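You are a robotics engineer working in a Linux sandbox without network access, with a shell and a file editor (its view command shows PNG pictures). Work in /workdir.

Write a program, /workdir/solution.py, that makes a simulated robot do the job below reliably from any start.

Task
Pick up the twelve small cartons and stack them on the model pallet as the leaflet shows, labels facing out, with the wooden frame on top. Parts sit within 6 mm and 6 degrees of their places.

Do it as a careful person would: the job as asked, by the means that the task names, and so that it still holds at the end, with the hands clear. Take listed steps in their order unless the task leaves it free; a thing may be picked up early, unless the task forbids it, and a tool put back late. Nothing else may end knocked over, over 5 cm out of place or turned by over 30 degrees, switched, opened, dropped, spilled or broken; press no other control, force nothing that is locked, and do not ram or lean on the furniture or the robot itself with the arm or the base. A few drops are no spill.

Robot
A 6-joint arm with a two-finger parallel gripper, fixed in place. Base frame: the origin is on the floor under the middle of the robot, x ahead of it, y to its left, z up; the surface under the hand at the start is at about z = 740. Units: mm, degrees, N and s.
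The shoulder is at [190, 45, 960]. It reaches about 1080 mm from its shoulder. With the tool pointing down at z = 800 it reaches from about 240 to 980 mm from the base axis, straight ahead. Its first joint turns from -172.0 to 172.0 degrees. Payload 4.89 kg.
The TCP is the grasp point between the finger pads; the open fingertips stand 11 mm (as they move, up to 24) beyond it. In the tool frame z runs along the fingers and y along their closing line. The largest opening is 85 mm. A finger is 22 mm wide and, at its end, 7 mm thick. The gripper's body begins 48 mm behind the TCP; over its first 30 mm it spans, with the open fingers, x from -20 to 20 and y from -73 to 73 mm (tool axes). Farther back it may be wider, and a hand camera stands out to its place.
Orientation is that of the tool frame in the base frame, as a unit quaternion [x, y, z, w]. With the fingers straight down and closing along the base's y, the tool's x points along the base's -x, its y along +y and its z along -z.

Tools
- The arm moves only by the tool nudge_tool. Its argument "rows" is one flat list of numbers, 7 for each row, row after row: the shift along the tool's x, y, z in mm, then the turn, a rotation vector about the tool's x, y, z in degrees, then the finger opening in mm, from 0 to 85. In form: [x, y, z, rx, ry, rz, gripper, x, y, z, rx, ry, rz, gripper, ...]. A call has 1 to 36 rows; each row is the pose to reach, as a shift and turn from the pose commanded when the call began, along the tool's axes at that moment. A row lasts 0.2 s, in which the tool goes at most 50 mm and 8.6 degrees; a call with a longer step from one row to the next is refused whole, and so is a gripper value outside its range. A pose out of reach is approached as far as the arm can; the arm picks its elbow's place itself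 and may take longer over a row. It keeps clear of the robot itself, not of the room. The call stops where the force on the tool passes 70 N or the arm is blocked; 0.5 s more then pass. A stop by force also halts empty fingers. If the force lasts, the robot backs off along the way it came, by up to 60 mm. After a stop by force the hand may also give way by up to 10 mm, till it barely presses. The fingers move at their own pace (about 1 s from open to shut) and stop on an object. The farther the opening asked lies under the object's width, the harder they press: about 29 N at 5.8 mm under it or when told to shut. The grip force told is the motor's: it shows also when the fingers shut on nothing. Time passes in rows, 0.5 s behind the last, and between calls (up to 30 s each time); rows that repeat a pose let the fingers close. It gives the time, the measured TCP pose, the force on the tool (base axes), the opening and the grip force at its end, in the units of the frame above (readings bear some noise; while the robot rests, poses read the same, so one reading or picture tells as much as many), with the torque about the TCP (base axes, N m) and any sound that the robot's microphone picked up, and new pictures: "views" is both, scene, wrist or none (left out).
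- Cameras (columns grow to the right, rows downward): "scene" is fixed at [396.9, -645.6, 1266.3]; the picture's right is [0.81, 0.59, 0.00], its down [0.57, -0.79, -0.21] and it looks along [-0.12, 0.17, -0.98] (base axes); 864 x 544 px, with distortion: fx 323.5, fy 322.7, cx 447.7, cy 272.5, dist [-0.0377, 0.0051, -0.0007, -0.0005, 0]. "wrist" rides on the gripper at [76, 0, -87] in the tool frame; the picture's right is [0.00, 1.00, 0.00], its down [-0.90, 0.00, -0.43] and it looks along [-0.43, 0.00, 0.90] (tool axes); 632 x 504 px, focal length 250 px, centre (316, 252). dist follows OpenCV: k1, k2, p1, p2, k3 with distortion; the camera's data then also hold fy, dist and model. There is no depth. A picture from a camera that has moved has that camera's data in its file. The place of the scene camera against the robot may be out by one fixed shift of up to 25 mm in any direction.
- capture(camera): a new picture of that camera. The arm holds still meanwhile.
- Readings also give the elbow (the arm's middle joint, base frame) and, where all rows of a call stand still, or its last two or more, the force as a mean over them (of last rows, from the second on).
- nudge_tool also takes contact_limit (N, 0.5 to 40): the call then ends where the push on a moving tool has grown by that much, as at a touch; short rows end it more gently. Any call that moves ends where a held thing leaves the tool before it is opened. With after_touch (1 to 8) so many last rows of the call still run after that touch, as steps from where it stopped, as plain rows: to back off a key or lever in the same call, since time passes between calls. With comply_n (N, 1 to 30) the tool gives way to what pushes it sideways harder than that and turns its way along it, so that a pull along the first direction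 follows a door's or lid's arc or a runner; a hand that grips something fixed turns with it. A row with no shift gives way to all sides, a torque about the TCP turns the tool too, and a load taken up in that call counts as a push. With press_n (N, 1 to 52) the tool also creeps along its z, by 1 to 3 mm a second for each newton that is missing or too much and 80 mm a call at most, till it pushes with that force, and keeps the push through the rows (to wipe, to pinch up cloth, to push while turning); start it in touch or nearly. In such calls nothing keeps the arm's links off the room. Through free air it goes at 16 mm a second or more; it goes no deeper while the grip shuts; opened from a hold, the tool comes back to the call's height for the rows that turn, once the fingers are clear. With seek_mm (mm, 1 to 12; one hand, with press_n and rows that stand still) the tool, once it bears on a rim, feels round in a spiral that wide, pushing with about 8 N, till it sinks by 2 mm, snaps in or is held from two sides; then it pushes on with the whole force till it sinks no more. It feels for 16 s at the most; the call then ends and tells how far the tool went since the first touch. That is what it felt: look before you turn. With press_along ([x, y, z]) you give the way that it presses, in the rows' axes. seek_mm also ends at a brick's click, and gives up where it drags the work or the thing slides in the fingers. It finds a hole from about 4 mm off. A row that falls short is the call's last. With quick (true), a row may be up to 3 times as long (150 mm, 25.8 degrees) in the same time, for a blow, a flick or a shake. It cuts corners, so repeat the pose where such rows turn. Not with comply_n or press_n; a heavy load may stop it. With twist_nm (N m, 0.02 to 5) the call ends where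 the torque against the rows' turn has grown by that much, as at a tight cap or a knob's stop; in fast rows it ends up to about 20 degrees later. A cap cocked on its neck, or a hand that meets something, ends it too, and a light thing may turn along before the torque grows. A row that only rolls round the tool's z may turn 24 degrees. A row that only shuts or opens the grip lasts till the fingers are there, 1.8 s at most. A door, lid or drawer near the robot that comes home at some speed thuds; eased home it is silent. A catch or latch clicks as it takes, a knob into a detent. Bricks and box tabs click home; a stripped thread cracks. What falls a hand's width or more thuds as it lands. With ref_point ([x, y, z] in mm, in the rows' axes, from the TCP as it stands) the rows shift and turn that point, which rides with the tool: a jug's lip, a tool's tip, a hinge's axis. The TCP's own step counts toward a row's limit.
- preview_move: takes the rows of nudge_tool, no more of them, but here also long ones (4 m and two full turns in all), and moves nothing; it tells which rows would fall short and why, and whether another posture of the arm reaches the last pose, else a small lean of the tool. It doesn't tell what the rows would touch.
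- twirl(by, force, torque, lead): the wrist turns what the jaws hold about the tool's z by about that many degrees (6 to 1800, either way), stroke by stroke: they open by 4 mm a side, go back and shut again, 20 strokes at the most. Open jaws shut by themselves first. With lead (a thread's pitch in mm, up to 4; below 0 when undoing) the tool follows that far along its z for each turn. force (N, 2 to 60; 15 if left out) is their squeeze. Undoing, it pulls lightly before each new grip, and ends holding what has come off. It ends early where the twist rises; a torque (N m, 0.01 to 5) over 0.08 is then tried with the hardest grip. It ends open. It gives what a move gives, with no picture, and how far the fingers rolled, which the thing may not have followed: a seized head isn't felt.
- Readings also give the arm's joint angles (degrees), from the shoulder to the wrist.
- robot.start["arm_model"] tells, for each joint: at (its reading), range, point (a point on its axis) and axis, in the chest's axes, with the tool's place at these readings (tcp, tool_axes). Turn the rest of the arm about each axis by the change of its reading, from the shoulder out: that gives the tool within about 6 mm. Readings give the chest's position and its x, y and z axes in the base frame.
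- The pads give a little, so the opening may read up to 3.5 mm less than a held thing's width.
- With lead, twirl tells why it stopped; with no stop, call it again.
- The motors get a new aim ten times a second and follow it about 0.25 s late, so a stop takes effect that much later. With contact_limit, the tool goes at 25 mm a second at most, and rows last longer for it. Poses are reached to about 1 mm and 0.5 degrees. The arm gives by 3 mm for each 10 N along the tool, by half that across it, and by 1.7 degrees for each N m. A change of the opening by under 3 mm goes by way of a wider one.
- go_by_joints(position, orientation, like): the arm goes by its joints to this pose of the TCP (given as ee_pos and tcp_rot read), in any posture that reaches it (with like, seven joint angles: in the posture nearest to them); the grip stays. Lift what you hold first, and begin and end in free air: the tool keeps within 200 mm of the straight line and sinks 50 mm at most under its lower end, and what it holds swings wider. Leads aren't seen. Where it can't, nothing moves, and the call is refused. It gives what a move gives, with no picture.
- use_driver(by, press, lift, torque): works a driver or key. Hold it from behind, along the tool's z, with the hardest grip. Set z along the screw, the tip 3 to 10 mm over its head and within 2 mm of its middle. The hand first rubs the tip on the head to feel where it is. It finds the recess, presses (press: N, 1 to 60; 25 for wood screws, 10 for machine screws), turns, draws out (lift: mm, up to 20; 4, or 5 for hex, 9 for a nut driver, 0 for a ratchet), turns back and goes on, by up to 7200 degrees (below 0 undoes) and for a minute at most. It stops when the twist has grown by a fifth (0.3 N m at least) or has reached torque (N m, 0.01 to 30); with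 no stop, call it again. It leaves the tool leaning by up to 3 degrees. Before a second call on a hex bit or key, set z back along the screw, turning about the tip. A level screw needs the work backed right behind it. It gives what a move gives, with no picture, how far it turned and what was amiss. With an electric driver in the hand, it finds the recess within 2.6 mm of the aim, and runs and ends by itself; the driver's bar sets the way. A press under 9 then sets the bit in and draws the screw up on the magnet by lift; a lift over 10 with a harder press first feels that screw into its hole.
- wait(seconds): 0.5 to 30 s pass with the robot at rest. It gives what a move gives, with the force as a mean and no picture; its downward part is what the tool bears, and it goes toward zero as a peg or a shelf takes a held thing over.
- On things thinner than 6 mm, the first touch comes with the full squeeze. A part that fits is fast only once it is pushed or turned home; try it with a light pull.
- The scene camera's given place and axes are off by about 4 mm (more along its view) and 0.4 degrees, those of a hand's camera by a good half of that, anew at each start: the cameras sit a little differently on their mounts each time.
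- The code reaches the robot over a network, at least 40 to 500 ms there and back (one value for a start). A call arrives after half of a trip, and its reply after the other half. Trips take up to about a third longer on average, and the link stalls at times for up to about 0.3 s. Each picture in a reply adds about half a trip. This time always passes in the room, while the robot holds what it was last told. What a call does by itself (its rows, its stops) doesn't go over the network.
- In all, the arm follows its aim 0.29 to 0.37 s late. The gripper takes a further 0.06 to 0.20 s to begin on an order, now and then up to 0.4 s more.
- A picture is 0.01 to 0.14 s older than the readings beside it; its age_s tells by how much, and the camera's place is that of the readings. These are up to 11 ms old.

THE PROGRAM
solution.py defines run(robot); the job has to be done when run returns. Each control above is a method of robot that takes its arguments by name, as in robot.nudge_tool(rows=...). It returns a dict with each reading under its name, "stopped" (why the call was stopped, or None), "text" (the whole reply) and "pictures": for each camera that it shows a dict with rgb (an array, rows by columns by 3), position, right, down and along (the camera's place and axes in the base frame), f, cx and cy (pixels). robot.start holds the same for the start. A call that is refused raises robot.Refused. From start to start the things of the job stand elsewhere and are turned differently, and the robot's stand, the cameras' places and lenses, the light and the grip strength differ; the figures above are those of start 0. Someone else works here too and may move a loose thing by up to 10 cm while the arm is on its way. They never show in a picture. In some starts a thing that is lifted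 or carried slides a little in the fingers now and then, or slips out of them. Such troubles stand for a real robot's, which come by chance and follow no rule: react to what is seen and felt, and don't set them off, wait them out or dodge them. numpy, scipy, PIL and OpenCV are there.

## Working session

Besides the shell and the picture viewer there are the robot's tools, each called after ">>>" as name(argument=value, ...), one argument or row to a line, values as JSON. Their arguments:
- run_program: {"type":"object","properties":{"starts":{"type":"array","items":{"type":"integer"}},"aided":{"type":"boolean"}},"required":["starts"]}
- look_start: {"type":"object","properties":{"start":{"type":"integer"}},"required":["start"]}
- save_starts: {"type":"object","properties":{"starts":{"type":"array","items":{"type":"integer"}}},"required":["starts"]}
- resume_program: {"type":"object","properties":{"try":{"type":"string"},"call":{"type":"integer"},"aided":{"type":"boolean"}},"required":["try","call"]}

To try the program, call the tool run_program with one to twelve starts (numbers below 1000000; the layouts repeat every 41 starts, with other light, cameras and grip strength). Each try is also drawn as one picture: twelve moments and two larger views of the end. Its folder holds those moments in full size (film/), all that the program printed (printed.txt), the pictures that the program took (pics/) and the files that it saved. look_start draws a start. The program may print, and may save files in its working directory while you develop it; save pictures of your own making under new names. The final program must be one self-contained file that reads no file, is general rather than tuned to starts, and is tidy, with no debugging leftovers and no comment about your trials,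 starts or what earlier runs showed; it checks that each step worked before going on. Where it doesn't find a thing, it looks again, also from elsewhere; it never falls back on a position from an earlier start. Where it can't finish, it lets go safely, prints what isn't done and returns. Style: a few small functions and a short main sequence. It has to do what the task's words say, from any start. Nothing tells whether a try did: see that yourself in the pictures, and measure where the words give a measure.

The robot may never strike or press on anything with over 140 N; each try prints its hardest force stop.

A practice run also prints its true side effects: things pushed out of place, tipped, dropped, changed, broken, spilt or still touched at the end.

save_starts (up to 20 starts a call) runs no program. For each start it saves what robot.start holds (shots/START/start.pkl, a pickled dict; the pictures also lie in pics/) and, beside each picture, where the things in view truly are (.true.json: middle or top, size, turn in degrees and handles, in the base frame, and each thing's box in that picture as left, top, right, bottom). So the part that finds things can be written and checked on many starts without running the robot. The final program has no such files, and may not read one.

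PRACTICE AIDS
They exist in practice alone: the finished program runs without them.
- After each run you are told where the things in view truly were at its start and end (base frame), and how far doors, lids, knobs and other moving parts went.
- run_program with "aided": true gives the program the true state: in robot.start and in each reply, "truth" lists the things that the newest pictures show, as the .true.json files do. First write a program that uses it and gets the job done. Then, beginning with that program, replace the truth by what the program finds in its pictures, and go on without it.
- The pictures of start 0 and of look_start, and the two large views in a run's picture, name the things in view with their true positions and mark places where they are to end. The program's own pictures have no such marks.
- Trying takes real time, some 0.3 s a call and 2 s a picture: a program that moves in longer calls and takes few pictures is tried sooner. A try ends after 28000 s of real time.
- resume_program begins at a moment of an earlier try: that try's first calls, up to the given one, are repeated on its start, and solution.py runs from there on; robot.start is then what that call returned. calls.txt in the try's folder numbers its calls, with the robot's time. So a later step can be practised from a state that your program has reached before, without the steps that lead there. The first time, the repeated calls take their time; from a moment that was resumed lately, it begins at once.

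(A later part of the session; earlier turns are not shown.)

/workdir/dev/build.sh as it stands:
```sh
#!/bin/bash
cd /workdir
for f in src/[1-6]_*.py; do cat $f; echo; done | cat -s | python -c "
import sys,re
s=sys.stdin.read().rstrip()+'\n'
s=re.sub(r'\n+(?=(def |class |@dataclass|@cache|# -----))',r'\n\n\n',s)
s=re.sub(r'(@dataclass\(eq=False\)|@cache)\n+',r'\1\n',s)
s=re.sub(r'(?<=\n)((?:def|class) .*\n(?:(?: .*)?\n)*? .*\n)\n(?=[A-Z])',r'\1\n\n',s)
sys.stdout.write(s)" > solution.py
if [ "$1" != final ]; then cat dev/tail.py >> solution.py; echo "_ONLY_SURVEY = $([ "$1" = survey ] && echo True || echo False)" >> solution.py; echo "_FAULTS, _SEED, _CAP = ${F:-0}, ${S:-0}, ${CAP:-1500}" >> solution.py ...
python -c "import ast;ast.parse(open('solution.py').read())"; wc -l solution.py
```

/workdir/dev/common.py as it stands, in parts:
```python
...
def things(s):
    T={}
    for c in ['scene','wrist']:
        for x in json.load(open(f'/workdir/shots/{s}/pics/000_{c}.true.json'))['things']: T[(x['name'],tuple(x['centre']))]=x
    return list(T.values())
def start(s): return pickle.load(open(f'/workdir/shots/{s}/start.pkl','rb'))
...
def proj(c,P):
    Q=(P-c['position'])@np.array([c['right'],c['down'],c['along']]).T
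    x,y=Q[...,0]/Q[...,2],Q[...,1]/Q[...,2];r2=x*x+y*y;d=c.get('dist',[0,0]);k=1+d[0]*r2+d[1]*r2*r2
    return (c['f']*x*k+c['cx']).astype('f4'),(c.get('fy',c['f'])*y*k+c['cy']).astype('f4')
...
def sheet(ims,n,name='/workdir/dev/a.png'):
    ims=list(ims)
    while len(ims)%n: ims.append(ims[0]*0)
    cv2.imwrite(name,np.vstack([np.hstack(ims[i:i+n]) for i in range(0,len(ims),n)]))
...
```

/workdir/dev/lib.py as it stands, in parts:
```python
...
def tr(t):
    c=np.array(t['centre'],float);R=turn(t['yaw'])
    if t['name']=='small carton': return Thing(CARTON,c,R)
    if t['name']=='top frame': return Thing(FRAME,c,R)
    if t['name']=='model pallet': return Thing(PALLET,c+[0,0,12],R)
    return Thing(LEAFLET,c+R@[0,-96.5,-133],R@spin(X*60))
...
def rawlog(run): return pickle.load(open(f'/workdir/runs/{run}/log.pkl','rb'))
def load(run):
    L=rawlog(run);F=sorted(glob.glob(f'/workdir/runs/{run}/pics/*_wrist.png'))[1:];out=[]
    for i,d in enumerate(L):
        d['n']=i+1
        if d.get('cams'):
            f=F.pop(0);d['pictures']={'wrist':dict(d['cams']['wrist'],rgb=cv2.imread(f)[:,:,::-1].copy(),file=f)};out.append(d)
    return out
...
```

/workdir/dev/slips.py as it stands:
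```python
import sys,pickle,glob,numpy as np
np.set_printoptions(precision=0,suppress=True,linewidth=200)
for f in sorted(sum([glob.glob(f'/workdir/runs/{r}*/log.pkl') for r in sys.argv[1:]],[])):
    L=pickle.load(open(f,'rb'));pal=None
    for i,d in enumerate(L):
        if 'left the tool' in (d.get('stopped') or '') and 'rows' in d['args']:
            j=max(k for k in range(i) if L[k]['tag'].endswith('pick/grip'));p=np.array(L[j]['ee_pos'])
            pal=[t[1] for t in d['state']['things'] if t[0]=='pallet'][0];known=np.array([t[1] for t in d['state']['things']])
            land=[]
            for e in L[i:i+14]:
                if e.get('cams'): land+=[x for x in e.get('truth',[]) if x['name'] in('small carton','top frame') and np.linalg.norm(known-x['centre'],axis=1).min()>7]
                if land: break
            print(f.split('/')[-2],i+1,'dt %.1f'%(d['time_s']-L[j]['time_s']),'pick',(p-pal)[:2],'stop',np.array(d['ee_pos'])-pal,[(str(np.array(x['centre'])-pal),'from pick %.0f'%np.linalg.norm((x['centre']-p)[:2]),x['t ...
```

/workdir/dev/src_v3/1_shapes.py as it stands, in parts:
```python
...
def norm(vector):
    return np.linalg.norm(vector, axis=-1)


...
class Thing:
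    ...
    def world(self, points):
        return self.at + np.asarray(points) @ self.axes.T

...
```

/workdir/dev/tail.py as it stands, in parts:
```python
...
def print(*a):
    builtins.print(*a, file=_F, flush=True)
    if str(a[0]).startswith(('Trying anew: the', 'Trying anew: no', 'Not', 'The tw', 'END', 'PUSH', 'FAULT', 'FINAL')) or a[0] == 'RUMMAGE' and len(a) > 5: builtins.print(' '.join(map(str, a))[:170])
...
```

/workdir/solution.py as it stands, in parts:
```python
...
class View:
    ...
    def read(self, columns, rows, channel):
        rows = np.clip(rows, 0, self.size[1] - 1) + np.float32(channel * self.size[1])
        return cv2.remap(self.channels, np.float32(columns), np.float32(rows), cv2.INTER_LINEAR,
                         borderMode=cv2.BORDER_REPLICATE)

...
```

>>> run_program(
  starts=[25,26,27,29,30,34],
  aided=true,
)

```text
start 25: the program ran to its end; ended at 513 s after 216 calls; force stops 0; side effects: none; picture: runs/017_start25/film.png
truly, at the start (base frame, mm): small carton middle [340.0, -427.0, 761.0], turned 1.0 degrees; small carton middle [333.0, -695.0, 761.0], turned -134.0 degrees; small carton middle [440.0, -600.0, 761.0], turned 52.0 degrees; small carton middle [522.0, -670.0, 761.0], turned -61.0 degrees; small carton middle [237.0, -517.0, 761.0], turned -135.0 degrees; small carton middle [289.0, -579.0, 761.0], turned 64.0 degrees; small carton middle [494.0, -829.0, 761.0], turned -140.0 degrees; small carton middle [419.0, -781.0, 761.0], turned -136.0 degrees; small carton middle [550.0, -200.0, 761.0], turned 49.0 degrees; small carton middle [702.0, -289.0, 761.0], turned -167.0 degrees; small carton middle [449.0, -359.0, 761.0], turned 60.0 degrees; small carton middle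 [789.0, -369.0, 761.0], turned -4.0 degrees; top frame middle [834.0, -160.0, 748.0], turned 80.0 degrees; model pallet middle [569.0, -428.0, 755.0], turned -135.0 degrees
truly, at the end (base frame, mm): small carton middle [587.0, -372.0, 830.0], turned 135.0 degrees; small carton middle [553.0, -372.0, 872.0], turned -135.0 degrees; small carton middle [587.0, -482.0, 788.0], turned 45.0 degrees; small carton middle [515.0, -411.0, 830.0], turned -135.0 degrees; small carton middle [514.0, -445.0, 872.0], turned -45.0 degrees; small carton middle [550.0, -481.0, 830.0], turned -45.0 degrees; small carton middle [589.0, -482.0, 872.0], turned 45.0 degrees; small carton middle [623.0, -409.0, 872.0], turned 135.0 degrees; small carton middle [549.0, -375.0, 788.0], turned -135.0 degrees; small carton middle [513.0, -445.0, 788.0], turned -45.0 degrees; small carton middle [623.0, -410.0, 788.0], turned 135.0 degrees; top frame middle [569.0, -427.0, 901.0], turned 45.0 degrees; model pallet middle [569.0, -428.0, 755.0], turned -135.0 degrees; leaflet middle [784.0, -659.0, 873.0], turned -137.0 degrees
PUSH 165 392.0 carton [ 497.1 -836.   806.5  117.6  -20. ] 85 [-18.4  46.5   0. ] err [-0.1  0.4 -2.1] 0.5 tilt 0/0
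The twelve cartons and the frame are stacked.
END 216 512.4 real 627 cpu 30

start 26: the program ran to its end; ended at 609 s after 257 calls; force stops 0; side effects: none; picture: runs/017_start26/film.png
truly, at the start (base frame, mm): small carton middle [369.0, -344.0, 761.0], turned 114.0 degrees; small carton middle [244.0, -495.0, 761.0], turned -161.0 degrees; small carton middle [295.0, -596.0, 761.0], turned 29.0 degrees; small carton middle [480.0, -690.0, 761.0], turned -141.0 degrees; small carton middle [59.0, -681.0, 761.0], turned 138.0 degrees; small carton middle [260.0, -707.0, 761.0], turned 128.0 degrees; small carton middle [369.0, -815.0, 761.0], turned -106.0 degrees; small carton middle [199.0, -807.0, 761.0], turned -97.0 degrees; small carton middle [543.0, -177.0, 761.0], turned 155.0 degrees; small carton middle [436.0, -237.0, 761.0], turned -130.0 degrees; small carton middle [596.0, -309.0, 761.0], turned -59.0 degrees; small carton middle [707.0, -372.0, 761.0], turned -156.0 degrees; top frame middle [771.0, -107.0, 748.0], turned -42.0 degrees; model pallet middle [463.0, -463.0, 755.0], turned -135.0 degrees
truly, at the end (base frame, mm): small carton middle [406.0, -482.0, 788.0], turned -45.0 degrees; small carton middle [481.0, -517.0, 788.0], turned 45.0 degrees; small carton middle [518.0, -445.0, 788.0], turned 135.0 degrees; small carton middle [519.0, -482.0, 830.0], turned 45.0 degrees; small carton middle [481.0, -517.0, 872.0], turned 45.0 degrees; small carton middle [408.0, -480.0, 872.0], turned -45.0 degrees; small carton middle [447.0, -408.0, 872.0], turned -134.0 degrees; small carton middle [519.0, -445.0, 872.0], turned 136.0 degrees; small carton middle [445.0, -518.0, 830.0], turned -45.0 degrees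; small carton middle [480.0, -409.0, 830.0], turned 135.0 degrees; small carton middle [445.0, -408.0, 788.0], turned -135.0 degrees; small carton middle [408.0, -447.0, 830.0], turned -134.0 degrees; top frame middle [464.0, -464.0, 901.0], turned -45.0 degrees; model pallet middle [463.0, -463.0, 755.0], turned -135.0 degrees; leaflet middle [691.0, -718.0, 873.0], turned -132.0 degrees
RUMMAGE 113 3 28s c [ 553. -329.  759.] [ 0. -0. -1.] err [-0.3  0.2 -2.3] -179.9 tilt 180/179
RUMMAGE 148 3 25s c [ 409. -443.  828.] [-0.  -0.1  1. ] err [ 0.  -0.9 -2.5] -0.4 tilt 0/4
The twelve cartons and the frame are stacked.
END 257 608.7 real 784 cpu 94

start 27: the program ran to its end; ended at 484 s after 218 calls; force stops 0; side effects: none; picture: runs/017_start27/film.png
truly, at the start (base frame, mm): small carton middle [255.0, -433.0, 761.0], turned -139.0 degrees; small carton middle [257.0, -561.0, 761.0], turned -156.0 degrees; small carton middle [420.0, -691.0, 761.0], turned 137.0 degrees; small carton middle [303.0, -731.0, 761.0], turned 118.0 degrees; small carton middle [31.0, -602.0, 761.0], turned 37.0 degrees; small carton middle [140.0, -652.0, 761.0], turned -168.0 degrees; small carton middle [451.0, -874.0, 761.0], turned -12.0 degrees; small carton middle [218.0, -818.0, 761.0], turned -111.0 degrees; small carton middle [450.0, -256.0, 761.0], turned -5.0 degrees; small carton middle [578.0, -547.0, 761.0], turned 61.0 degrees; small carton middle [510.0, -149.0, 761.0], turned -133.0 degrees; small carton middle [771.0, -352.0, 761.0], turned 131.0 degrees; top frame middle [800.0, -144.0, 748.0], turned -103.0 degrees
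truly, at the end (base frame, mm): small carton middle [518.0, -444.0, 788.0], turned 135.0 degrees; small carton middle [483.0, -517.0, 788.0], turned 45.0 degrees; small carton middle [517.0, -481.0, 830.0], turned 44.0 degrees; small carton middle [481.0, -408.0, 830.0], turned 135.0 degrees; small carton middle [480.0, -521.0, 872.0], turned 45.0 degrees; small carton middle [408.0, -481.0, 872.0], turned -45.0 degrees; small carton middle [446.0, -409.0, 872.0], turned -135.0 degrees; small carton middle [518.0, -445.0, 872.0], turned 134.0 degrees; small carton middle [447.0, -408.0, 788.0], turned -135.0 degrees; small carton middle [407.0, -479.0, 788.0], turned -45.0 degrees; small carton middle [409.0, -444.0, 830.0], turned -135.0 degrees; small carton middle [446.0, -519.0, 830.0], turned -45.0 degrees; top frame middle [463.0, -464.0, 901.0], turned -136.0 degrees; model pallet middle [463.0, -463.0, 755.0], turned -135.0 degrees; leaflet middle [701.0, -688.0, 873.0], turned -136.0 degrees
The twelve cartons and the frame are stacked.
END 218 484.4 real 621 cpu 37

start 29: the program ran to its end; ended at 467 s after 198 calls; force stops 0; side effects: none; picture: runs/017_start29/film.png
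truly, at the start (base frame, mm): small carton middle [392.0, -425.0, 761.0], turned 90.0 degrees; small carton middle [296.0, -615.0, 761.0], turned -101.0 degrees; small carton middle [379.0, -664.0, 761.0], turned 47.0 degrees; small carton middle [662.0, -614.0, 761.0], turned 12.0 degrees; small carton middle [185.0, -680.0, 761.0], turned 123.0 degrees; small carton middle [129.0, -785.0, 761.0], turned 169.0 degrees; small carton middle [407.0, -787.0, 761.0], turned 18.0 degrees; small carton middle [259.0, -876.0, 761.0], turned -24.0 degrees; small carton middle [516.0, -292.0, 761.0], turned 88.0 degrees; small carton middle [634.0, -348.0, 761.0], turned -138.0 degrees; small carton middle [718.0, -393.0, 761.0], turned -145.0 degrees; small carton middle [824.0, -490.0, 761.0], turned -107.0 degrees; top frame middle [779.0, -178.0, 748.0], turned 31.0 degrees
truly, at the end (base frame, mm): small carton middle [516.0, -480.0, 788.0], turned -135.0 degrees; small carton middle [479.0, -516.0, 830.0], turned -135.0 degrees; small carton middle [479.0, -550.0, 788.0], turned -45.0 degrees; small carton middle [515.0, -479.0, 872.0], turned -135.0 degrees; small carton middle [553.0, -588.0, 872.0], turned 45.0 degrees; small carton middle [516.0, -588.0, 830.0], turned -45.0 degrees; small carton middle [588.0, -515.0, 872.0], turned 135.0 degrees; small carton middle [552.0, -480.0, 830.0], turned 135.0 degrees; small carton middle [553.0, -589.0, 788.0], turned 46.0 degrees; small carton middle [588.0, -551.0, 830.0], turned 45.0 degrees; small carton middle [479.0, -551.0, 872.0], turned -45.0 degrees; top frame middle [533.0, -535.0, 901.0], turned 45.0 degrees; model pallet middle [534.0, -534.0, 755.0], turned -135.0 degrees; leaflet middle [720.0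, -802.0, 873.0], turned -139.0 degrees
The twelve cartons and the frame are stacked.
END 198 467.3 real 591 cpu 35

start 30: the program ran to its end; ended at 498 s after 209 calls; force stops 0; side effects: none; picture: runs/017_start30/film.png
truly, at the start (base frame, mm): small carton middle [236.0, -455.0, 761.0], turned -41.0 degrees; small carton middle [258.0, -587.0, 761.0], turned -146.0 degrees; small carton middle [318.0, -647.0, 761.0], turned 43.0 degrees; small carton middle [387.0, -713.0, 761.0], turned -39.0 degrees; small carton middle [149.0, -565.0, 761.0], turned 48.0 degrees; small carton middle [83.0, -672.0, 761.0], turned -13.0 degrees; small carton middle [165.0, -772.0, 761.0], turned -173.0 degrees; small carton middle [312.0, -854.0, 761.0], turned 87.0 degrees; small carton middle [546.0, -308.0, 761.0], turned -17.0 degrees; small carton middle [350.0, -330.0, 761.0], turned 68.0 degrees; small carton middle [591.0, -204.0, 761.0], turned -49.0 degrees; small carton middle [809.0, -460.0, 761.0], turned 102.0 degrees; top frame middle [761.0, -86.0, 748.0], turned -91.0 degrees
truly, at the end (base frame, mm): small carton middle [517.0, -445.0, 788.0], turned 135.0 degrees; small carton middle [481.0, -407.0, 830.0], turned 135.0 degrees; small carton middle [480.0, -518.0, 872.0], turned 45.0 degrees; small carton middle [517.0, -444.0, 872.0], turned 135.0 degrees; small carton middle [444.0, -411.0, 872.0], turned -135.0 degrees; small carton middle [446.0, -407.0, 788.0], turned -135.0 degrees; small carton middle [409.0, -445.0, 830.0], turned -135.0 degrees; small carton middle [409.0, -482.0, 872.0], turned -45.0 degrees; top frame middle [463.0, -465.0, 901.0], turned -45.0 degrees; model pallet middle [463.0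, -463.0, 755.0], turned -135.0 degrees; leaflet middle [643.0, -702.0, 873.0], turned -137.0 degrees
The twelve cartons and the frame are stacked.
END 209 497.7 real 611 cpu 34

start 34: the program ran to its end; ended at 525 s after 235 calls; force stops 0; side effects: none; picture: runs/017_start34/film.png
truly, at the start (base frame, mm): small carton middle [293.0, -532.0, 761.0], turned -117.0 degrees; small carton middle [363.0, -605.0, 761.0], turned 64.0 degrees; small carton middle [399.0, -713.0, 761.0], turned 32.0 degrees; small carton middle [512.0, -762.0, 761.0], turned 3.0 degrees; small carton middle [224.0, -675.0, 761.0], turned 161.0 degrees; small carton middle [123.0, -795.0, 761.0], turned 115.0 degrees; small carton middle [300.0, -825.0, 761.0], turned 20.0 degrees; small carton middle [353.0, -923.0, 761.0], turned 55.0 degrees; small carton middle [679.0, -346.0, 761.0], turned -47.0 degrees; small carton middle [423.0, -418.0, 761.0], turned 38.0 degrees; small carton middle [697.0, -570.0, 761.0], turned 52.0 degrees; small carton middle [800.0, -422.0, 761.0], turned -118.0 degrees; top frame middle [758.0, -151.0, 748.0], turned -40.0 degrees; model pallet middle [534.0, -534.0, 755.0], turned -135.0 degrees
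truly, at the end (base frame, mm): small carton middle [480.0, -515.0, 830.0], turned -135.0 degrees; small carton middle [587.0, -515.0, 788.0], turned 135.0 degrees; small carton middle [551.0, -589.0, 788.0], turned 45.0 degrees; small carton middle [588.0, -552.0, 830.0], turned 46.0 degrees; small carton middle [480.0, -552.0, 872.0], turned -45.0 degrees; small carton middle [590.0, -515.0, 872.0], turned 135.0 degrees; small carton middle [516.0, -481.0, 872.0], turned -135.0 degrees; small carton middle [551.0, -588.0, 872.0], turned 45.0 degrees; small carton middle [551.0, -480.0, 830.0], turned 135.0 degrees; small carton middle [478.0, -552.0, 788.0], turned -45.0 degrees; small carton middle [514.0, -480.0, 788.0], turned -135.0 degrees; small carton middle [514.0, -588.0, 830.0], turned -46.0 degrees; top frame middle [533.0, -534.0, 901.0], turned -45.0 degrees; model pallet middle [534.0, -534.0, 755.0], turned -135.0 degrees; leaflet middle [750.0, -784.0, 873.0], turned -133.0 degrees
PUSH 184 413.5 carton [ 354.5 -930.7  806.   107.6  -20. ] 85 [-7.8 49.4  0. ] err [-0.1  0.1 -2.5] -0.0 tilt 0/0
The twelve cartons and the frame are stacked.
END 235 524.7 real 640 cpu 37
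```

```bash
cd /workdir; ls runs/017_start26 runs/017_start26/film; python dev/slips.py 017; ls shots | tr '\n' ' '; ls shots/3 shots/3/pics; cat dev/lib.py
```

```text
runs/017_start26:
calls.txt
debug.txt
film
film.png
log.pkl
pics
printed.txt
solution.py

runs/017_start26/film:
00_0s.png
01_36s.png
02_61s.png
03_85s.png
04_112s.png
05_145s.png
06_176s.png
07_226s.png
08_315s.png
09_416s.png
10_514s.png
11_609s.png
017_start25 178 dt 2.7 pick [-108. -372.] stop [-109. -372.  109.] [('[ -94. -359.   -4.]', 'from pick 19', 0)]
017_start26 103 dt 2.1 pick [12. 59.] stop [ 15.  62. 173.] [('[ 91. 134.  -5.]', 'from pick 109', 180)]
017_start27 56 dt 2.0 pick [-208.   28.] stop [-205.   27.  106.] [('[-202.   26.   -5.]', 'from pick 6', 0)]
017_start30 159 dt 6.2 pick [-298. -307.] stop [-31. -66. 226.] [('[-160. -182.   -5.]', 'from pick 187', 0)]
017_start34 131 dt 4.4 pick [-312. -142.] stop [-250. -111.  135.] [('[-289. -130.   -3.]', 'from pick 25', 0)]
017_start34 211 dt 4.4 pick [270. 342.] stop [165. 152. 195.] [('[197. 341. -16.]', 'from pick 73', 0)]
0 1 10 11 12 13 14 15 16 17 18 19 2 20 21 22 23 24 25 26 27 28 29 3 30 31 32 33 34 35 36 37 38 39 4 5 6 7 8 9 shots/3:
pics
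start.pkl

shots/3/pics:
000_scene.json
000_scene.png
000_scene.true.json
000_wrist.json
000_wrist.png
000_wrist.true.json
import sys,time,glob; sys.path.insert(0,'/workdir/dev')
from common import *
exec(''.join(open(f).read() for f in sorted(glob.glob('/workdir/src/[1-6]_*.py'))))
np.set_printoptions(precision=2,suppress=True,linewidth=160)
def mkview(d,cam='wrist'):
    h=Thing(hand_shape(round(d['opening'])),np.array(d['ee_pos']),Rotation.from_quat(d['tcp_rot']).as_matrix())
    return View(d['pictures'][cam],h)
def tr(t):
    c=np.array(t['centre'],float);R=turn(t['yaw'])
    if t['name']=='small carton': return Thing(CARTON,c,R)
    if t['name']=='top frame': return Thing(FRAME,c,R)
    if t['name']=='model pallet': return Thing(PALLET,c+[0,0,12],R)
    return Thing(LEAFLET,c+R@[0,-96.5,-133],R@spin(X*60))
def draw(img,view,things,others=(),k=2):
    im=cv2.resize(img[:,:,::-1],None,fx=k,fy=k,interpolation=cv2.INTER_CUBIC)
    for t in things:
        e,_=shown_edges(view,t,[o for o in list(things)+list(others) if o is not t])
        for p,c in zip(view.pixels(t.world(e.point)),e.channel): cv2.circle(im,(int((p[0]+.5)*k),int((p[1]+.5)*k)),1 if k>1 else 0,[(0,255,0),(255,0,0),(0,0,255)][int(c)],-1)
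    return im
SH={s.name:s for s in(CARTON,FRAME,PALLET,LEAFLET)}
def state(d): return [Thing(SH[n],*a) for n,*a in d['state']['things']]
def rawlog(run): return pickle.load(open(f'/workdir/runs/{run}/log.pkl','rb'))
def load(run):
    L=rawlog(run);F=sorted(glob.glob(f'/workdir/runs/{run}/pics/*_wrist.png'))[1:];out=[]
    for i,d in enumerate(L):
        d['n']=i+1
        if d.get('cams'):
            f=F.pop(0);d['pictures']={'wrist':dict(d['cams']['wrist'],rgb=cv2.imread(f)[:,:,::-1].copy(),file=f)};out.append(d)
    return out
def show(d,things=None,k=2,free=None):
    """fit the state's things (or the held one) in this view; draw met edges small, unmet ones big"""
    st=d['state'];v=mkview(d).adjust(st['mount']);h=v.hand[0];T=state(d)
    im=cv2.resize(d['pictures']['wrist']['rgb'][:,:,::-1],None,fx=k,fy=k,interpolation=cv2.INTER_CUBIC)
    if st['held']: 
        H=Thing(SH[st['held'][0]],*st['held'][1:]).riding_on(h);S=[(fit(H,[v],T,np.array([1,1,1,H.shape is FRAME,1,0]),h.axes),T)]
    else: S=[(fit(t,[v],[o for o in T if o is not t]),[o for o in T if o is not t]) for t in T if v.grain(t.at)<3 and t.shape is not PALLET]
    for s,O in S:
        if s.shown<.5: continue
        e,_=shown_edges(v,s.thing,O);f=find_edges(v,s.thing,e,0);m=misfit(v,s.thing,e,f);met=f[2]*(abs(m)<1.1)
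        print(d['n'],s.thing.shape.name,s.thing.at,'m%.2f s%.2f g%.1f'%(s.match,s.shown,s.thing.grain),['%d:%.2f'%((e.channel==c).sum(),met[e.channel==c].mean()) for c in range(3) if (e.channel==c).any()])
        for p,c,q in zip(v.pixels(s.thing.world(e.point)),e.channel,met): cv2.circle(im,(int((p[0]+.5)*k),int((p[1]+.5)*k)),1 if q>.5 else 3,[(0,255,0),(255,0,0),(0,0,255)][int(c)],-1 if q>.5 else 1)
    return im
def shows(run,ns,crop=np.s_[:800,200:1064],cols=3,k=2):
    L={d['n']:d for d in load(run)};sheet([show(L[n],k=k)[crop] for n in ns],min(cols,len(ns)))
class _R: pass
def cell_at(run,n):
    L=rawlog(run);d=L[n-1];r=_R();r.start=d;c=Cell(r);st=L[n]['state'] if n<len(L) else d['state']
    c.things=[Thing(SH[a],*b) for a,*b in st['things']];c.table=st['table'];c.mount=st['mount'];c.homes=st['homes']
    if st['held']: c.held=Thing(SH[st['held'][0]],*st['held'][1:]);c.arm.opening=0
    return c
```

View /workdir/runs/017_start26/film.png

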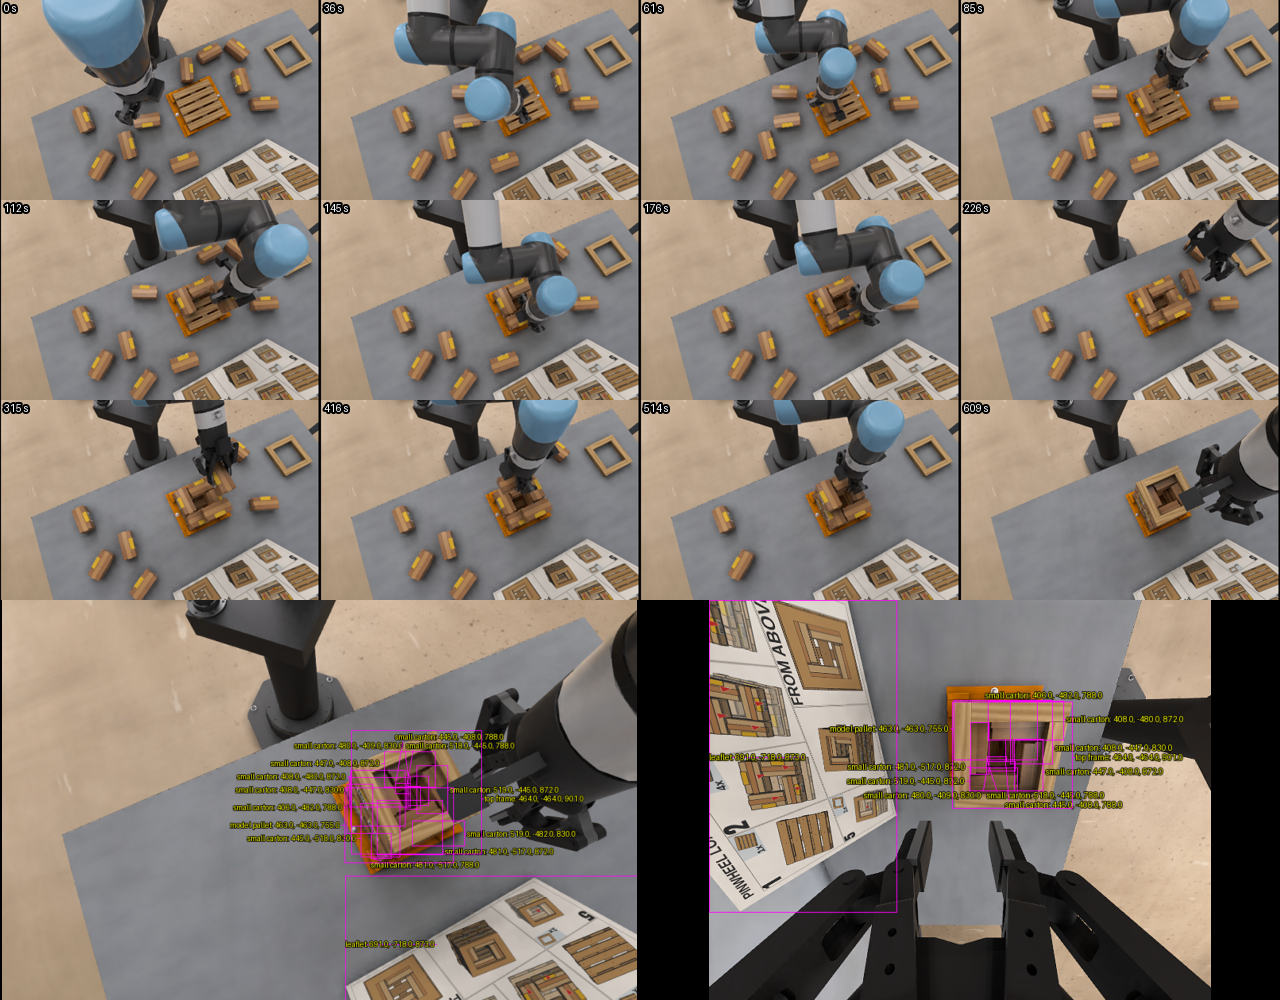

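```bash
cd /workdir; cat dev/common.py; cat > dev/leaf.py <<'E'
from lib import *
import json
out=[]
for s in range(40):
    d=pickle.load(open(f'/workdir/shots/{s}/start.pkl','rb'))
    T=json.load(open(f'/workdir/shots/{s}/pics/000_scene.true.json'))
    T=T if isinstance(T,list) else T.get('things',T)
    L=[t for t in T if t['name']=='leaflet']
    print(s,[(t['centre'],t['yaw'],t.get('size')) for t in L])
E
cd dev; python leaf.py | head -50
```

```text
import pickle,json,numpy as np,cv2
def things(s):
    T={}
    for c in ['scene','wrist']:
        for x in json.load(open(f'/workdir/shots/{s}/pics/000_{c}.true.json'))['things']: T[(x['name'],tuple(x['centre']))]=x
    return list(T.values())
def start(s): return pickle.load(open(f'/workdir/shots/{s}/start.pkl','rb'))
def turn(yaw):
    c,s=np.cos(np.radians(yaw)),np.sin(np.radians(yaw))
    return np.array([[c,-s,0],[s,c,0],[0,0,1.]])
def load(run):
    L=pickle.load(open(f'/workdir/runs/{run}/log.pkl','rb'));k=0;out=[]
    for d in L:
        if d.get('cams'):
            k+=1;d['pictures']={}
            for c,m in d['cams'].items():
                d['pictures'][c]=dict(m,rgb=cv2.imread(f'/workdir/runs/{run}/pics/{k:03d}_{c}.png')[:,:,::-1].copy())
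            d['k']=k;out.append(d)
    return out
def proj(c,P):
    Q=(P-c['position'])@np.array([c['right'],c['down'],c['along']]).T
    x,y=Q[...,0]/Q[...,2],Q[...,1]/Q[...,2];r2=x*x+y*y;d=c.get('dist',[0,0]);k=1+d[0]*r2+d[1]*r2*r2
    return (c['f']*x*k+c['cx']).astype('f4'),(c.get('fy',c['f'])*y*k+c['cy']).astype('f4')
def rect(c,o,ex,ey,w,h,s,lines=10):
    a,b=np.meshgrid(np.arange(-w,w,1/s),np.arange(h,-h,-1/s))
    im=cv2.remap(c['rgb'][:,:,::-1],*proj(c,o+a[...,None]*ex+b[...,None]*ey),cv2.INTER_CUBIC)
    if lines:
      for v in range(-(w//lines)*lines,w,lines):
        for u in range(-(h//lines)*lines,h,lines): cv2.circle(im,(int((v+w)*s),int((h-u)*s)),2 if u==0 or v==0 else 1,(255,0,0),-1)
    return im
def sheet(ims,n,name='/workdir/dev/a.png'):
    ims=list(ims)
    while len(ims)%n: ims.append(ims[0]*0)
    cv2.imwrite(name,np.vstack([np.hstack(ims[i:i+n]) for i in range(0,len(ims),n)]))
import glob
def load(run):
    L=pickle.load(open(f'/workdir/runs/{run}/log.pkl','rb'));k=0;out=[]
    files={c:[(f,json.load(open(f))) for f in sorted(glob.glob(f'/workdir/runs/{run}/pics/*_{c}.json'))[1:]] for c in('scene','wrist')}
    for d in L:
        if d.get('cams'):
            k+=1;d['pictures']={}
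            for c,m in d['cams'].items():
                while files[c]:
                    f,j=files[c].pop(0)
                    if np.allclose(j['position'],m['position'],atol=.06) and abs(j['age_s']-m['age_s'])<1e-4: break
                d['pictures'][c]=dict(m,rgb=cv2.imread(f[:-4]+'png')[:,:,::-1].copy(),file=f[:-4]+'png')
            d['k']=k;out.append(d)
    return out
0 []
1 []
2 []
3 []
4 []
5 []
6 []
7 []
8 []
9 []
10 []
11 []
12 []
13 []
14 []
15 []
16 []
17 []
18 []
19 []
20 []
21 []
22 []
23 []
24 []
25 []
26 []
27 []
28 []
29 []
30 []
31 []
32 []
33 []
34 []
35 []
36 []
37 [([743.0, -694.0, 873.0], -125.0, [420.0, 193.0, 265.0])]
38 []
39 []
```

```bash
cd /workdir/dev; cat > leaf.py <<'E'
from lib import *
runs={}
for f in sorted(glob.glob('/workdir/runs/01[2-7]_*/log.pkl')):
    r=f.split('/')[-2];runs[int(r.split('start')[1])]=r
ims=[]
for s,r in sorted(runs.items()):
    L=rawlog(r);F=sorted(glob.glob(f'/workdir/runs/{r}/pics/*_wrist.png'))[1:]
    P=[d for d in L if d.get('cams')]
    T=[t for d in L for t in d.get('truth',[]) if t['name']=='leaflet']
    lf=tr(T[0])
    a,b=np.meshgrid(np.arange(-210,210,1/1.5),np.arange(300,0,-1/1.5))
    W=lf.world(np.dstack([a,b,0*a+1]))
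    acc=np.zeros(a.shape+(3,));best=np.zeros(a.shape)
    for d,f in zip(P,F):
        c=dict(d['cams']['wrist'],rgb=np.zeros((504,632,3),np.uint8))
        if d['state']['held']: continue
        u,v=proj(c,W);Q=W-c['position'];dep=Q@np.array(c['along'])
        ok=(dep>10)&(u>2)&(u<629)&(v>2)&(v<310)
        q=ok*np.maximum(-(Q@lf.axes[:,2]),0)/norm(Q)**3
        if (q>best).mean()<.01: continue
        im=cv2.remap(cv2.imread(f),u,v,cv2.INTER_CUBIC)
        m=q>best;acc[m]=im[m];best[m]=q[m]
    im=acc.astype('u1');cv2.putText(im,str(s),(5,40),0,1.3,(0,0,255),3);ims.append(im)
pickle.dump(ims,open('leafs.pkl','wb'));print(sorted(runs))
sheet(ims[:6],2,'a.png')
E
python leaf.py
```

```text
[0, 1, 2, 3, 4, 5, 6, 7, 8, 9, 10, 11, 12, 13, 14, 15, 16, 17, 18, 19, 20, 21, 22, 23, 24, 25, 26, 27, 28, 29, 30, 31, 32, 33, 34]
```

View /workdir/dev/a.png

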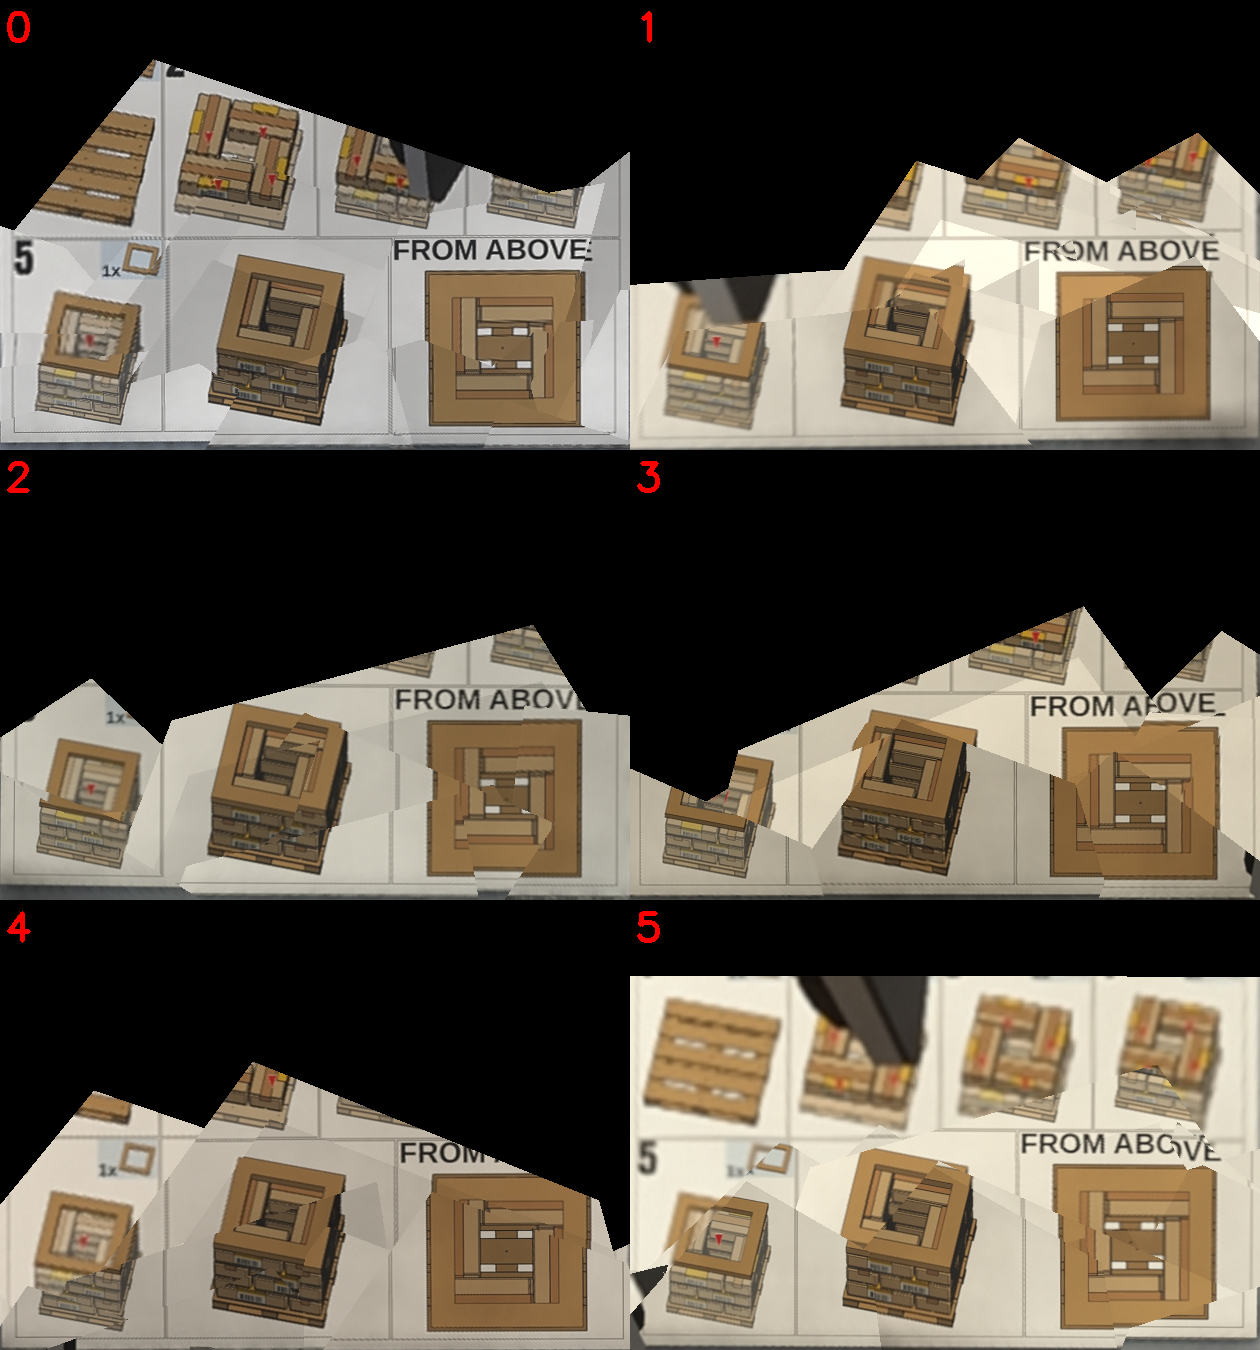

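```bash
cd /workdir/dev; cat > leaf2.py <<'E'
from lib import *
runs={}
for f in sorted(glob.glob('/workdir/runs/01[2-7]_*/log.pkl')):
    r=f.split('/')[-2];runs[int(r.split('start')[1])]=r
ims=[]
for s,r in sorted(runs.items()):
    L=rawlog(r);F=sorted(glob.glob(f'/workdir/runs/{r}/pics/*_wrist.png'))[1:]
    P=[d for d in L if d.get('cams')]
    T=[t for d in L for t in d.get('truth',[]) if t['name']=='leaflet']
    lf=tr(T[0])
    a,b=np.meshgrid(np.arange(85,175,1/2),np.arange(112,22,-1/2))
    W=lf.world(np.dstack([a,b,0*a+1]));B=[]
    for d,f in zip(P,F):
        c=d['cams']['wrist']
        if d['state']['held']: continue
        u,v=proj(c,W);Q=W-c['position'];dep=Q@np.array(c['along'])
        ok=(dep>10)&(u>2)&(u<629)&(v>2)&(v<300)
        q=(np.maximum(-(Q@lf.axes[:,2]),0)/norm(Q)**3).mean()*(ok.mean()**20)
        B.append((q,f,u,v))
    q,f,u,v=max(B,key=lambda b:b[0])
    im=cv2.remap(cv2.imread(f),u,v,cv2.INTER_CUBIC)
    im=cv2.normalize(im,None,0,255,cv2.NORM_MINMAX)
    cv2.putText(im,str(s),(2,20),0,.7,(0,0,255),2);ims.append(im)
sheet(ims,7,'a.png')
E
python leaf2.py
```

```text
(no output)
```

View /workdir/dev/a.png

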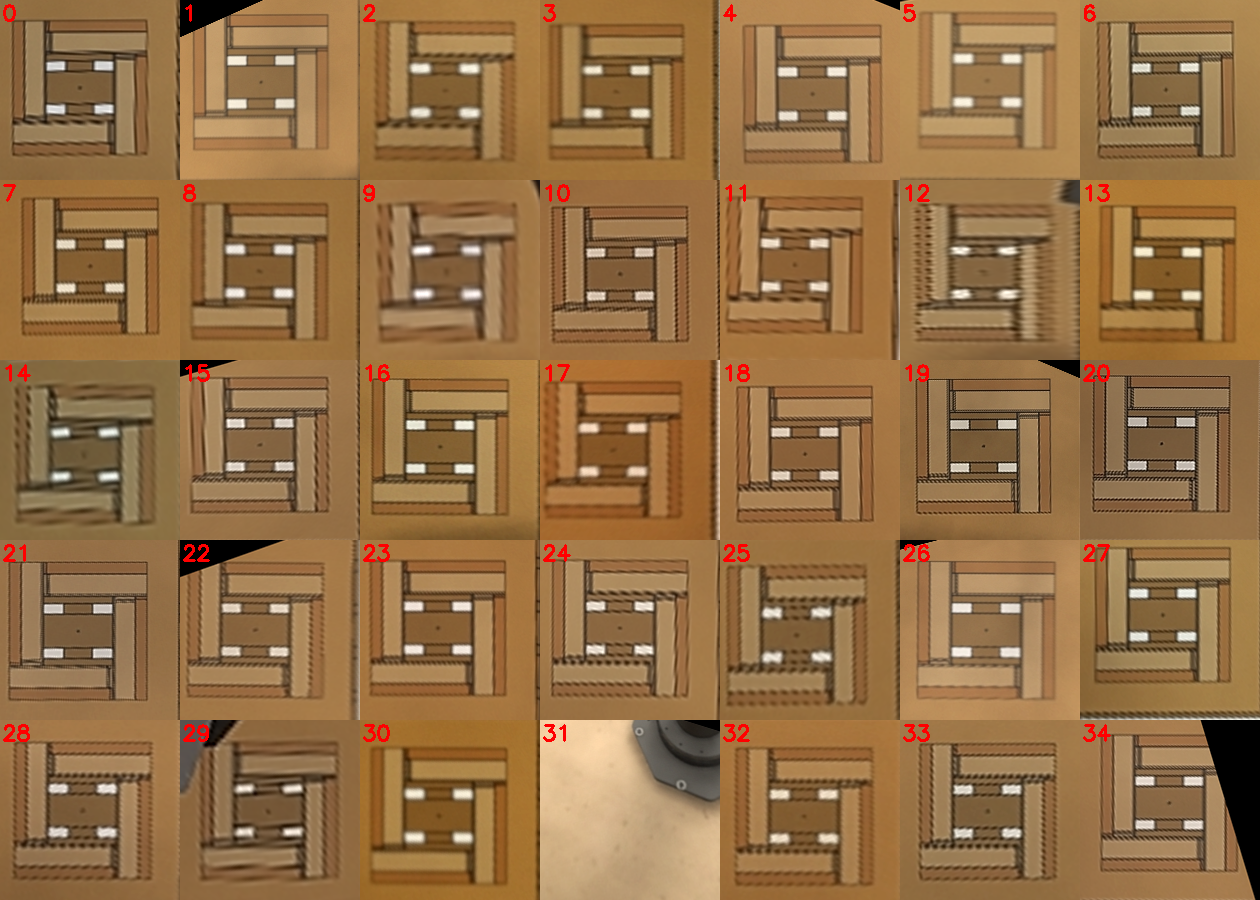

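```bash
cd /workdir/dev; python - <<'E'
from common import *
np.set_printoptions(precision=1,suppress=True,linewidth=200)
d=start(0);print([k for k in d]);print(d['arm_model'])
A=[];
for s in range(40):
    d=start(s);m=d['arm_model'];J=m['joints'] if 'joints' in m else m
    A.append([*d['ee_pos'],*d['chest position'],*d['tcp_rot'],*np.ravel(d['chest axes'])[:3],*J[0]['point'],*J[1]['point'],min(t['centre'][2] for t in things(s))])
A=np.array(A);print(A.min(0));print(A.max(0))
E
ls /workdir/runs/017_start26/pics | sed 's/^[0-9]*//' | sort | uniq -c
```

```text
['stopped', 'text', 'time_s', 'ee_pos', 'tcp_rot', 'force', 'ft_torque', 'opening', 'grasp_force', 'joint angles', 'elbow', 'chest position', 'chest axes', 'pictures', 'arm_model']
{'at': [-70.77, 0.83, 0.0, 96.97, 97.8, 90.0, -70.77], 'range': [[-170.0, 170.0], [-95.0, 112.0], [0.0, 0.0], [2.0, 164.0], [-66.0, 273.0], [-170.0, 170.0], [-175.0, 175.0]], 'point': [[60.0, 0.0, 0.0], [190.3, 45.5, 0.0], [190.3, 45.5, 0.0], [68.6, -3.5, 425.0], [196.6, -370.2, 371.8], [316.5, -328.4, 371.8], [349.4, -422.8, 271.8]], 'axis': [[0.0, 0.0, 1.0], [0.9442, 0.3294, 0.0], [0.0, 0.0, 0.0], [0.9442, 0.3294, 0.0], [-0.9442, -0.3294, 0.0], [-0.3294, 0.9442, 0.0], [0.0, 0.0, -1.0]], 'slides': [False, False, False, False, False, False, False], 'tcp': [349.4, -422.8, 129.7], 'tool_axes': [[-1.0, 0.0, 0.0], [0.0, 1.0, 0.0], [0.0, 0.0, -1.0]]}
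      1 _scene.json
      1 _scene.png
     65 _wrist.json
     65 _wrist.pngTraceback (most recent call last):
  File "<stdin>", line 7, in <module>
KeyError: 0
```

```bash
cd /workdir/dev; python - <<'E'
from common import *
np.set_printoptions(precision=1,suppress=True,linewidth=200)
A=[];
for s in range(40):
    d=start(s);m=d['arm_model']
    A.append([*d['ee_pos'],*d['chest position'],*d['tcp_rot'],*np.ravel(d['chest axes'])[:3],*m['point'][0],*m['point'][1],min(t['centre'][2] for t in things(s)),d['pictures']['wrist']['f']])
A=np.array(A);print(A.min(0));print(A.max(0))
E
```

```text
[-111.8 -771.3  989.6   -0.3   -0.2  959.8    0.     1.    -0.    -0.     1.    -0.     0.    60.     0.     0.   104.3  -54.3    0.   748.   249.8]
[ 603.5  -42.9 1089.7    0.2    0.2  960.2    0.     1.     0.     0.     1.     0.     0.    60.     0.     0.   198.   130.7    0.   748.   249.8]
```

```bash
cd /workdir; dev/build.sh final; awk 'length>120{print FILENAME": "FNR": "length": "$0}' src/*; python - <<'E'
import ast,re
s=open('/workdir/solution.py').read();t=ast.parse(s)
names=set()
for n in ast.walk(t):
    if isinstance(n,(ast.FunctionDef,ast.ClassDef)): names.add(n.name)
    if isinstance(n,ast.Name) and isinstance(n.ctx,ast.Store): names.add(n.id)
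    if isinstance(n,ast.alias): names.add(n.asname or n.name)
    if isinstance(n,ast.arg): names.add(n.arg)
    if isinstance(n,ast.Attribute) and isinstance(n.ctx,ast.Store): names.add(n.attr)
print([n for n in names if len(re.findall(r'\b'+n+r'\b',s))<2])
F=[(n.end_lineno-n.lineno+1,n.name) for n in ast.walk(t) if isinstance(n,ast.FunctionDef)]
print(len(F),sorted(F)[-8:])
for n in ast.walk(t):
    if isinstance(n,ast.FunctionDef):
        used={x.id for x in ast.walk(n) if isinstance(x,ast.Name) and isinstance(x.ctx,ast.Load)}
        st={x.id for x in ast.walk(n) if isinstance(x,ast.Name) and isinstance(x.ctx,ast.Store)}|{a.arg for a in n.args.args}
        if st-used-{'_','self'}: print(n.name,st-used)
E
sed -n 1,32p solution.py; grep -n -B3 -A3 "^# ----" solution.py | sed -n 8,60p; cat dev/ed.py
```

```text
1087 solution.py
src/1_shapes.py: 112: 122:         edges += edge([-78, 80.4 * sign, 0], [78, 80.4 * sign, 0], sign * Y, [sign * Y, sign * Y + 0.35 * Z], WARM, -0.35)
src/1_shapes.py: 117: 123:                 edges += edge([-55, y + 13.2 * sign, 0], [55, y + 13.2 * sign, 0], sign * Y, [Z, sign * Y], BRIGHT, 0.5, 8)
src/2_vision.py: 175: 124:         pixels = [(middles[:, i:i + 1] + arms[:, i]) / depth * float(view.focal[i]) + float(view.centre[i]) for i in (0, 1)]
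src/4_cell.py: 107: 126:         for guess in islice(sweep(shape, [view], self.certain(), places, attitudes(shape, 12)), 25 if shape is CARTON else 3):
src/4_cell.py: 154: 121:         margins = {held: min([15] + [self.clearance(pose, opening, held) - 2 for pose in (start, end) if in_reach(pose)])
src/4_cell.py: 205: 124:         views.append(cell.glance(aimed(at + pull * (SHOULDER - at) * [1, 1, 0], yaw, pitch) for pull in (0, 0.1, 0.2, 0.3)))
src/5_plan.py: 96: 121:             if in_reach(shifted(pose, HOVER * Z), margin) and cell.clearance(pose, width + 12, besides=besides) > margin:
['wrap']
116 [(16, 'find_edges'), (17, '__init__'), (17, 'do'), (17, 'grips'), (18, 'stack'), (20, 'push_for'), (21, 'put'), (22, 'fit')]
touches {'cell'}
"""Stack twelve cartons on the model pallet as a pinwheel load and lay the frame on top.

Things are found by fitting their edges to pictures of the wrist camera, which is first
calibrated on the pallet. Every move is planned from the latest poses and checked by sight
and touch. Units are mm, degrees and N. A tool pose is [x, y, z, yaw, pitch]: the yaw is that of
the camera's side, and the pitch swings the fingertips toward that side.
"""
from collections import namedtuple
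from contextlib import suppress
from copy import copy
from dataclasses import dataclass, replace
from functools import cache
from itertools import chain, combinations, dropwhile, islice, pairwise, product, tee

import cv2
import numpy as np
from scipy.spatial.transform import Rotation

X, Y, Z = np.eye(3)
TABLE_GUESS = 740.0
WARM, YELLOW, BRIGHT = range(3)          # the channels in which edges are sought


# ---------------------------------------------------------------- shapes and places


def spin(vector):
    """The rotation matrix of a rotation vector."""
    return cv2.Rodrigues(np.radians(np.array(vector, float)))[0]


def wrap(angle):
--
206-    return gaps(points, things).min()
207-
208-
209:# ---------------------------------------------------------------- seeing
210-
211-Sighting = namedtuple("Sighting", "thing match shown support")
212-FAR = 9999
--
428-    return pallet, mount, np.mean(sure * (abs(residuals(np.zeros(12))) < 1.1))
429-
430-
431:# ---------------------------------------------------------------- moving
432-
433-SHOULDER = np.array([60, 0, 960])        # where the axes of the first two joints cross
434-
--
539-        return View(self.robot.capture(camera="wrist")["pictures"]["wrist"], self.hand)
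540-
541-
542:# ---------------------------------------------------------------- knowing the table
543-
544-WANTED = {PALLET: 1, FRAME: 1, CARTON: 12}
545-CLEAR, SURE, DOUBTFUL = 0.78, 0.62, 0.4  # matches that admit a new thing, confirm a pose and rule it out
--
776-        survey(cell)
777-
778-
779:# ---------------------------------------------------------------- planning
780-
781-HOVER, CARRY = 75, 100                   # the heights over a place from which the hand looks, empty and laden
782-Grip = namedtuple("Grip", "thing pose opening width held")
--
932-    return next(filter(None, pushes), None)
933-
934-
935:# ---------------------------------------------------------------- working
936-
937-
938-def approach(cell, job):
def sub(p,a,b,new):
    s=open(p).read();i=s.index(a);j=s.index(b,i) if b else len(s);open(p,'w').write(s[:i]+new+s[j:])
def rep(p,a,new):
    s=open(p).read();assert s.count(a)==1,(a,s.count(a));open(p,'w').write(s.replace(a,new))
```

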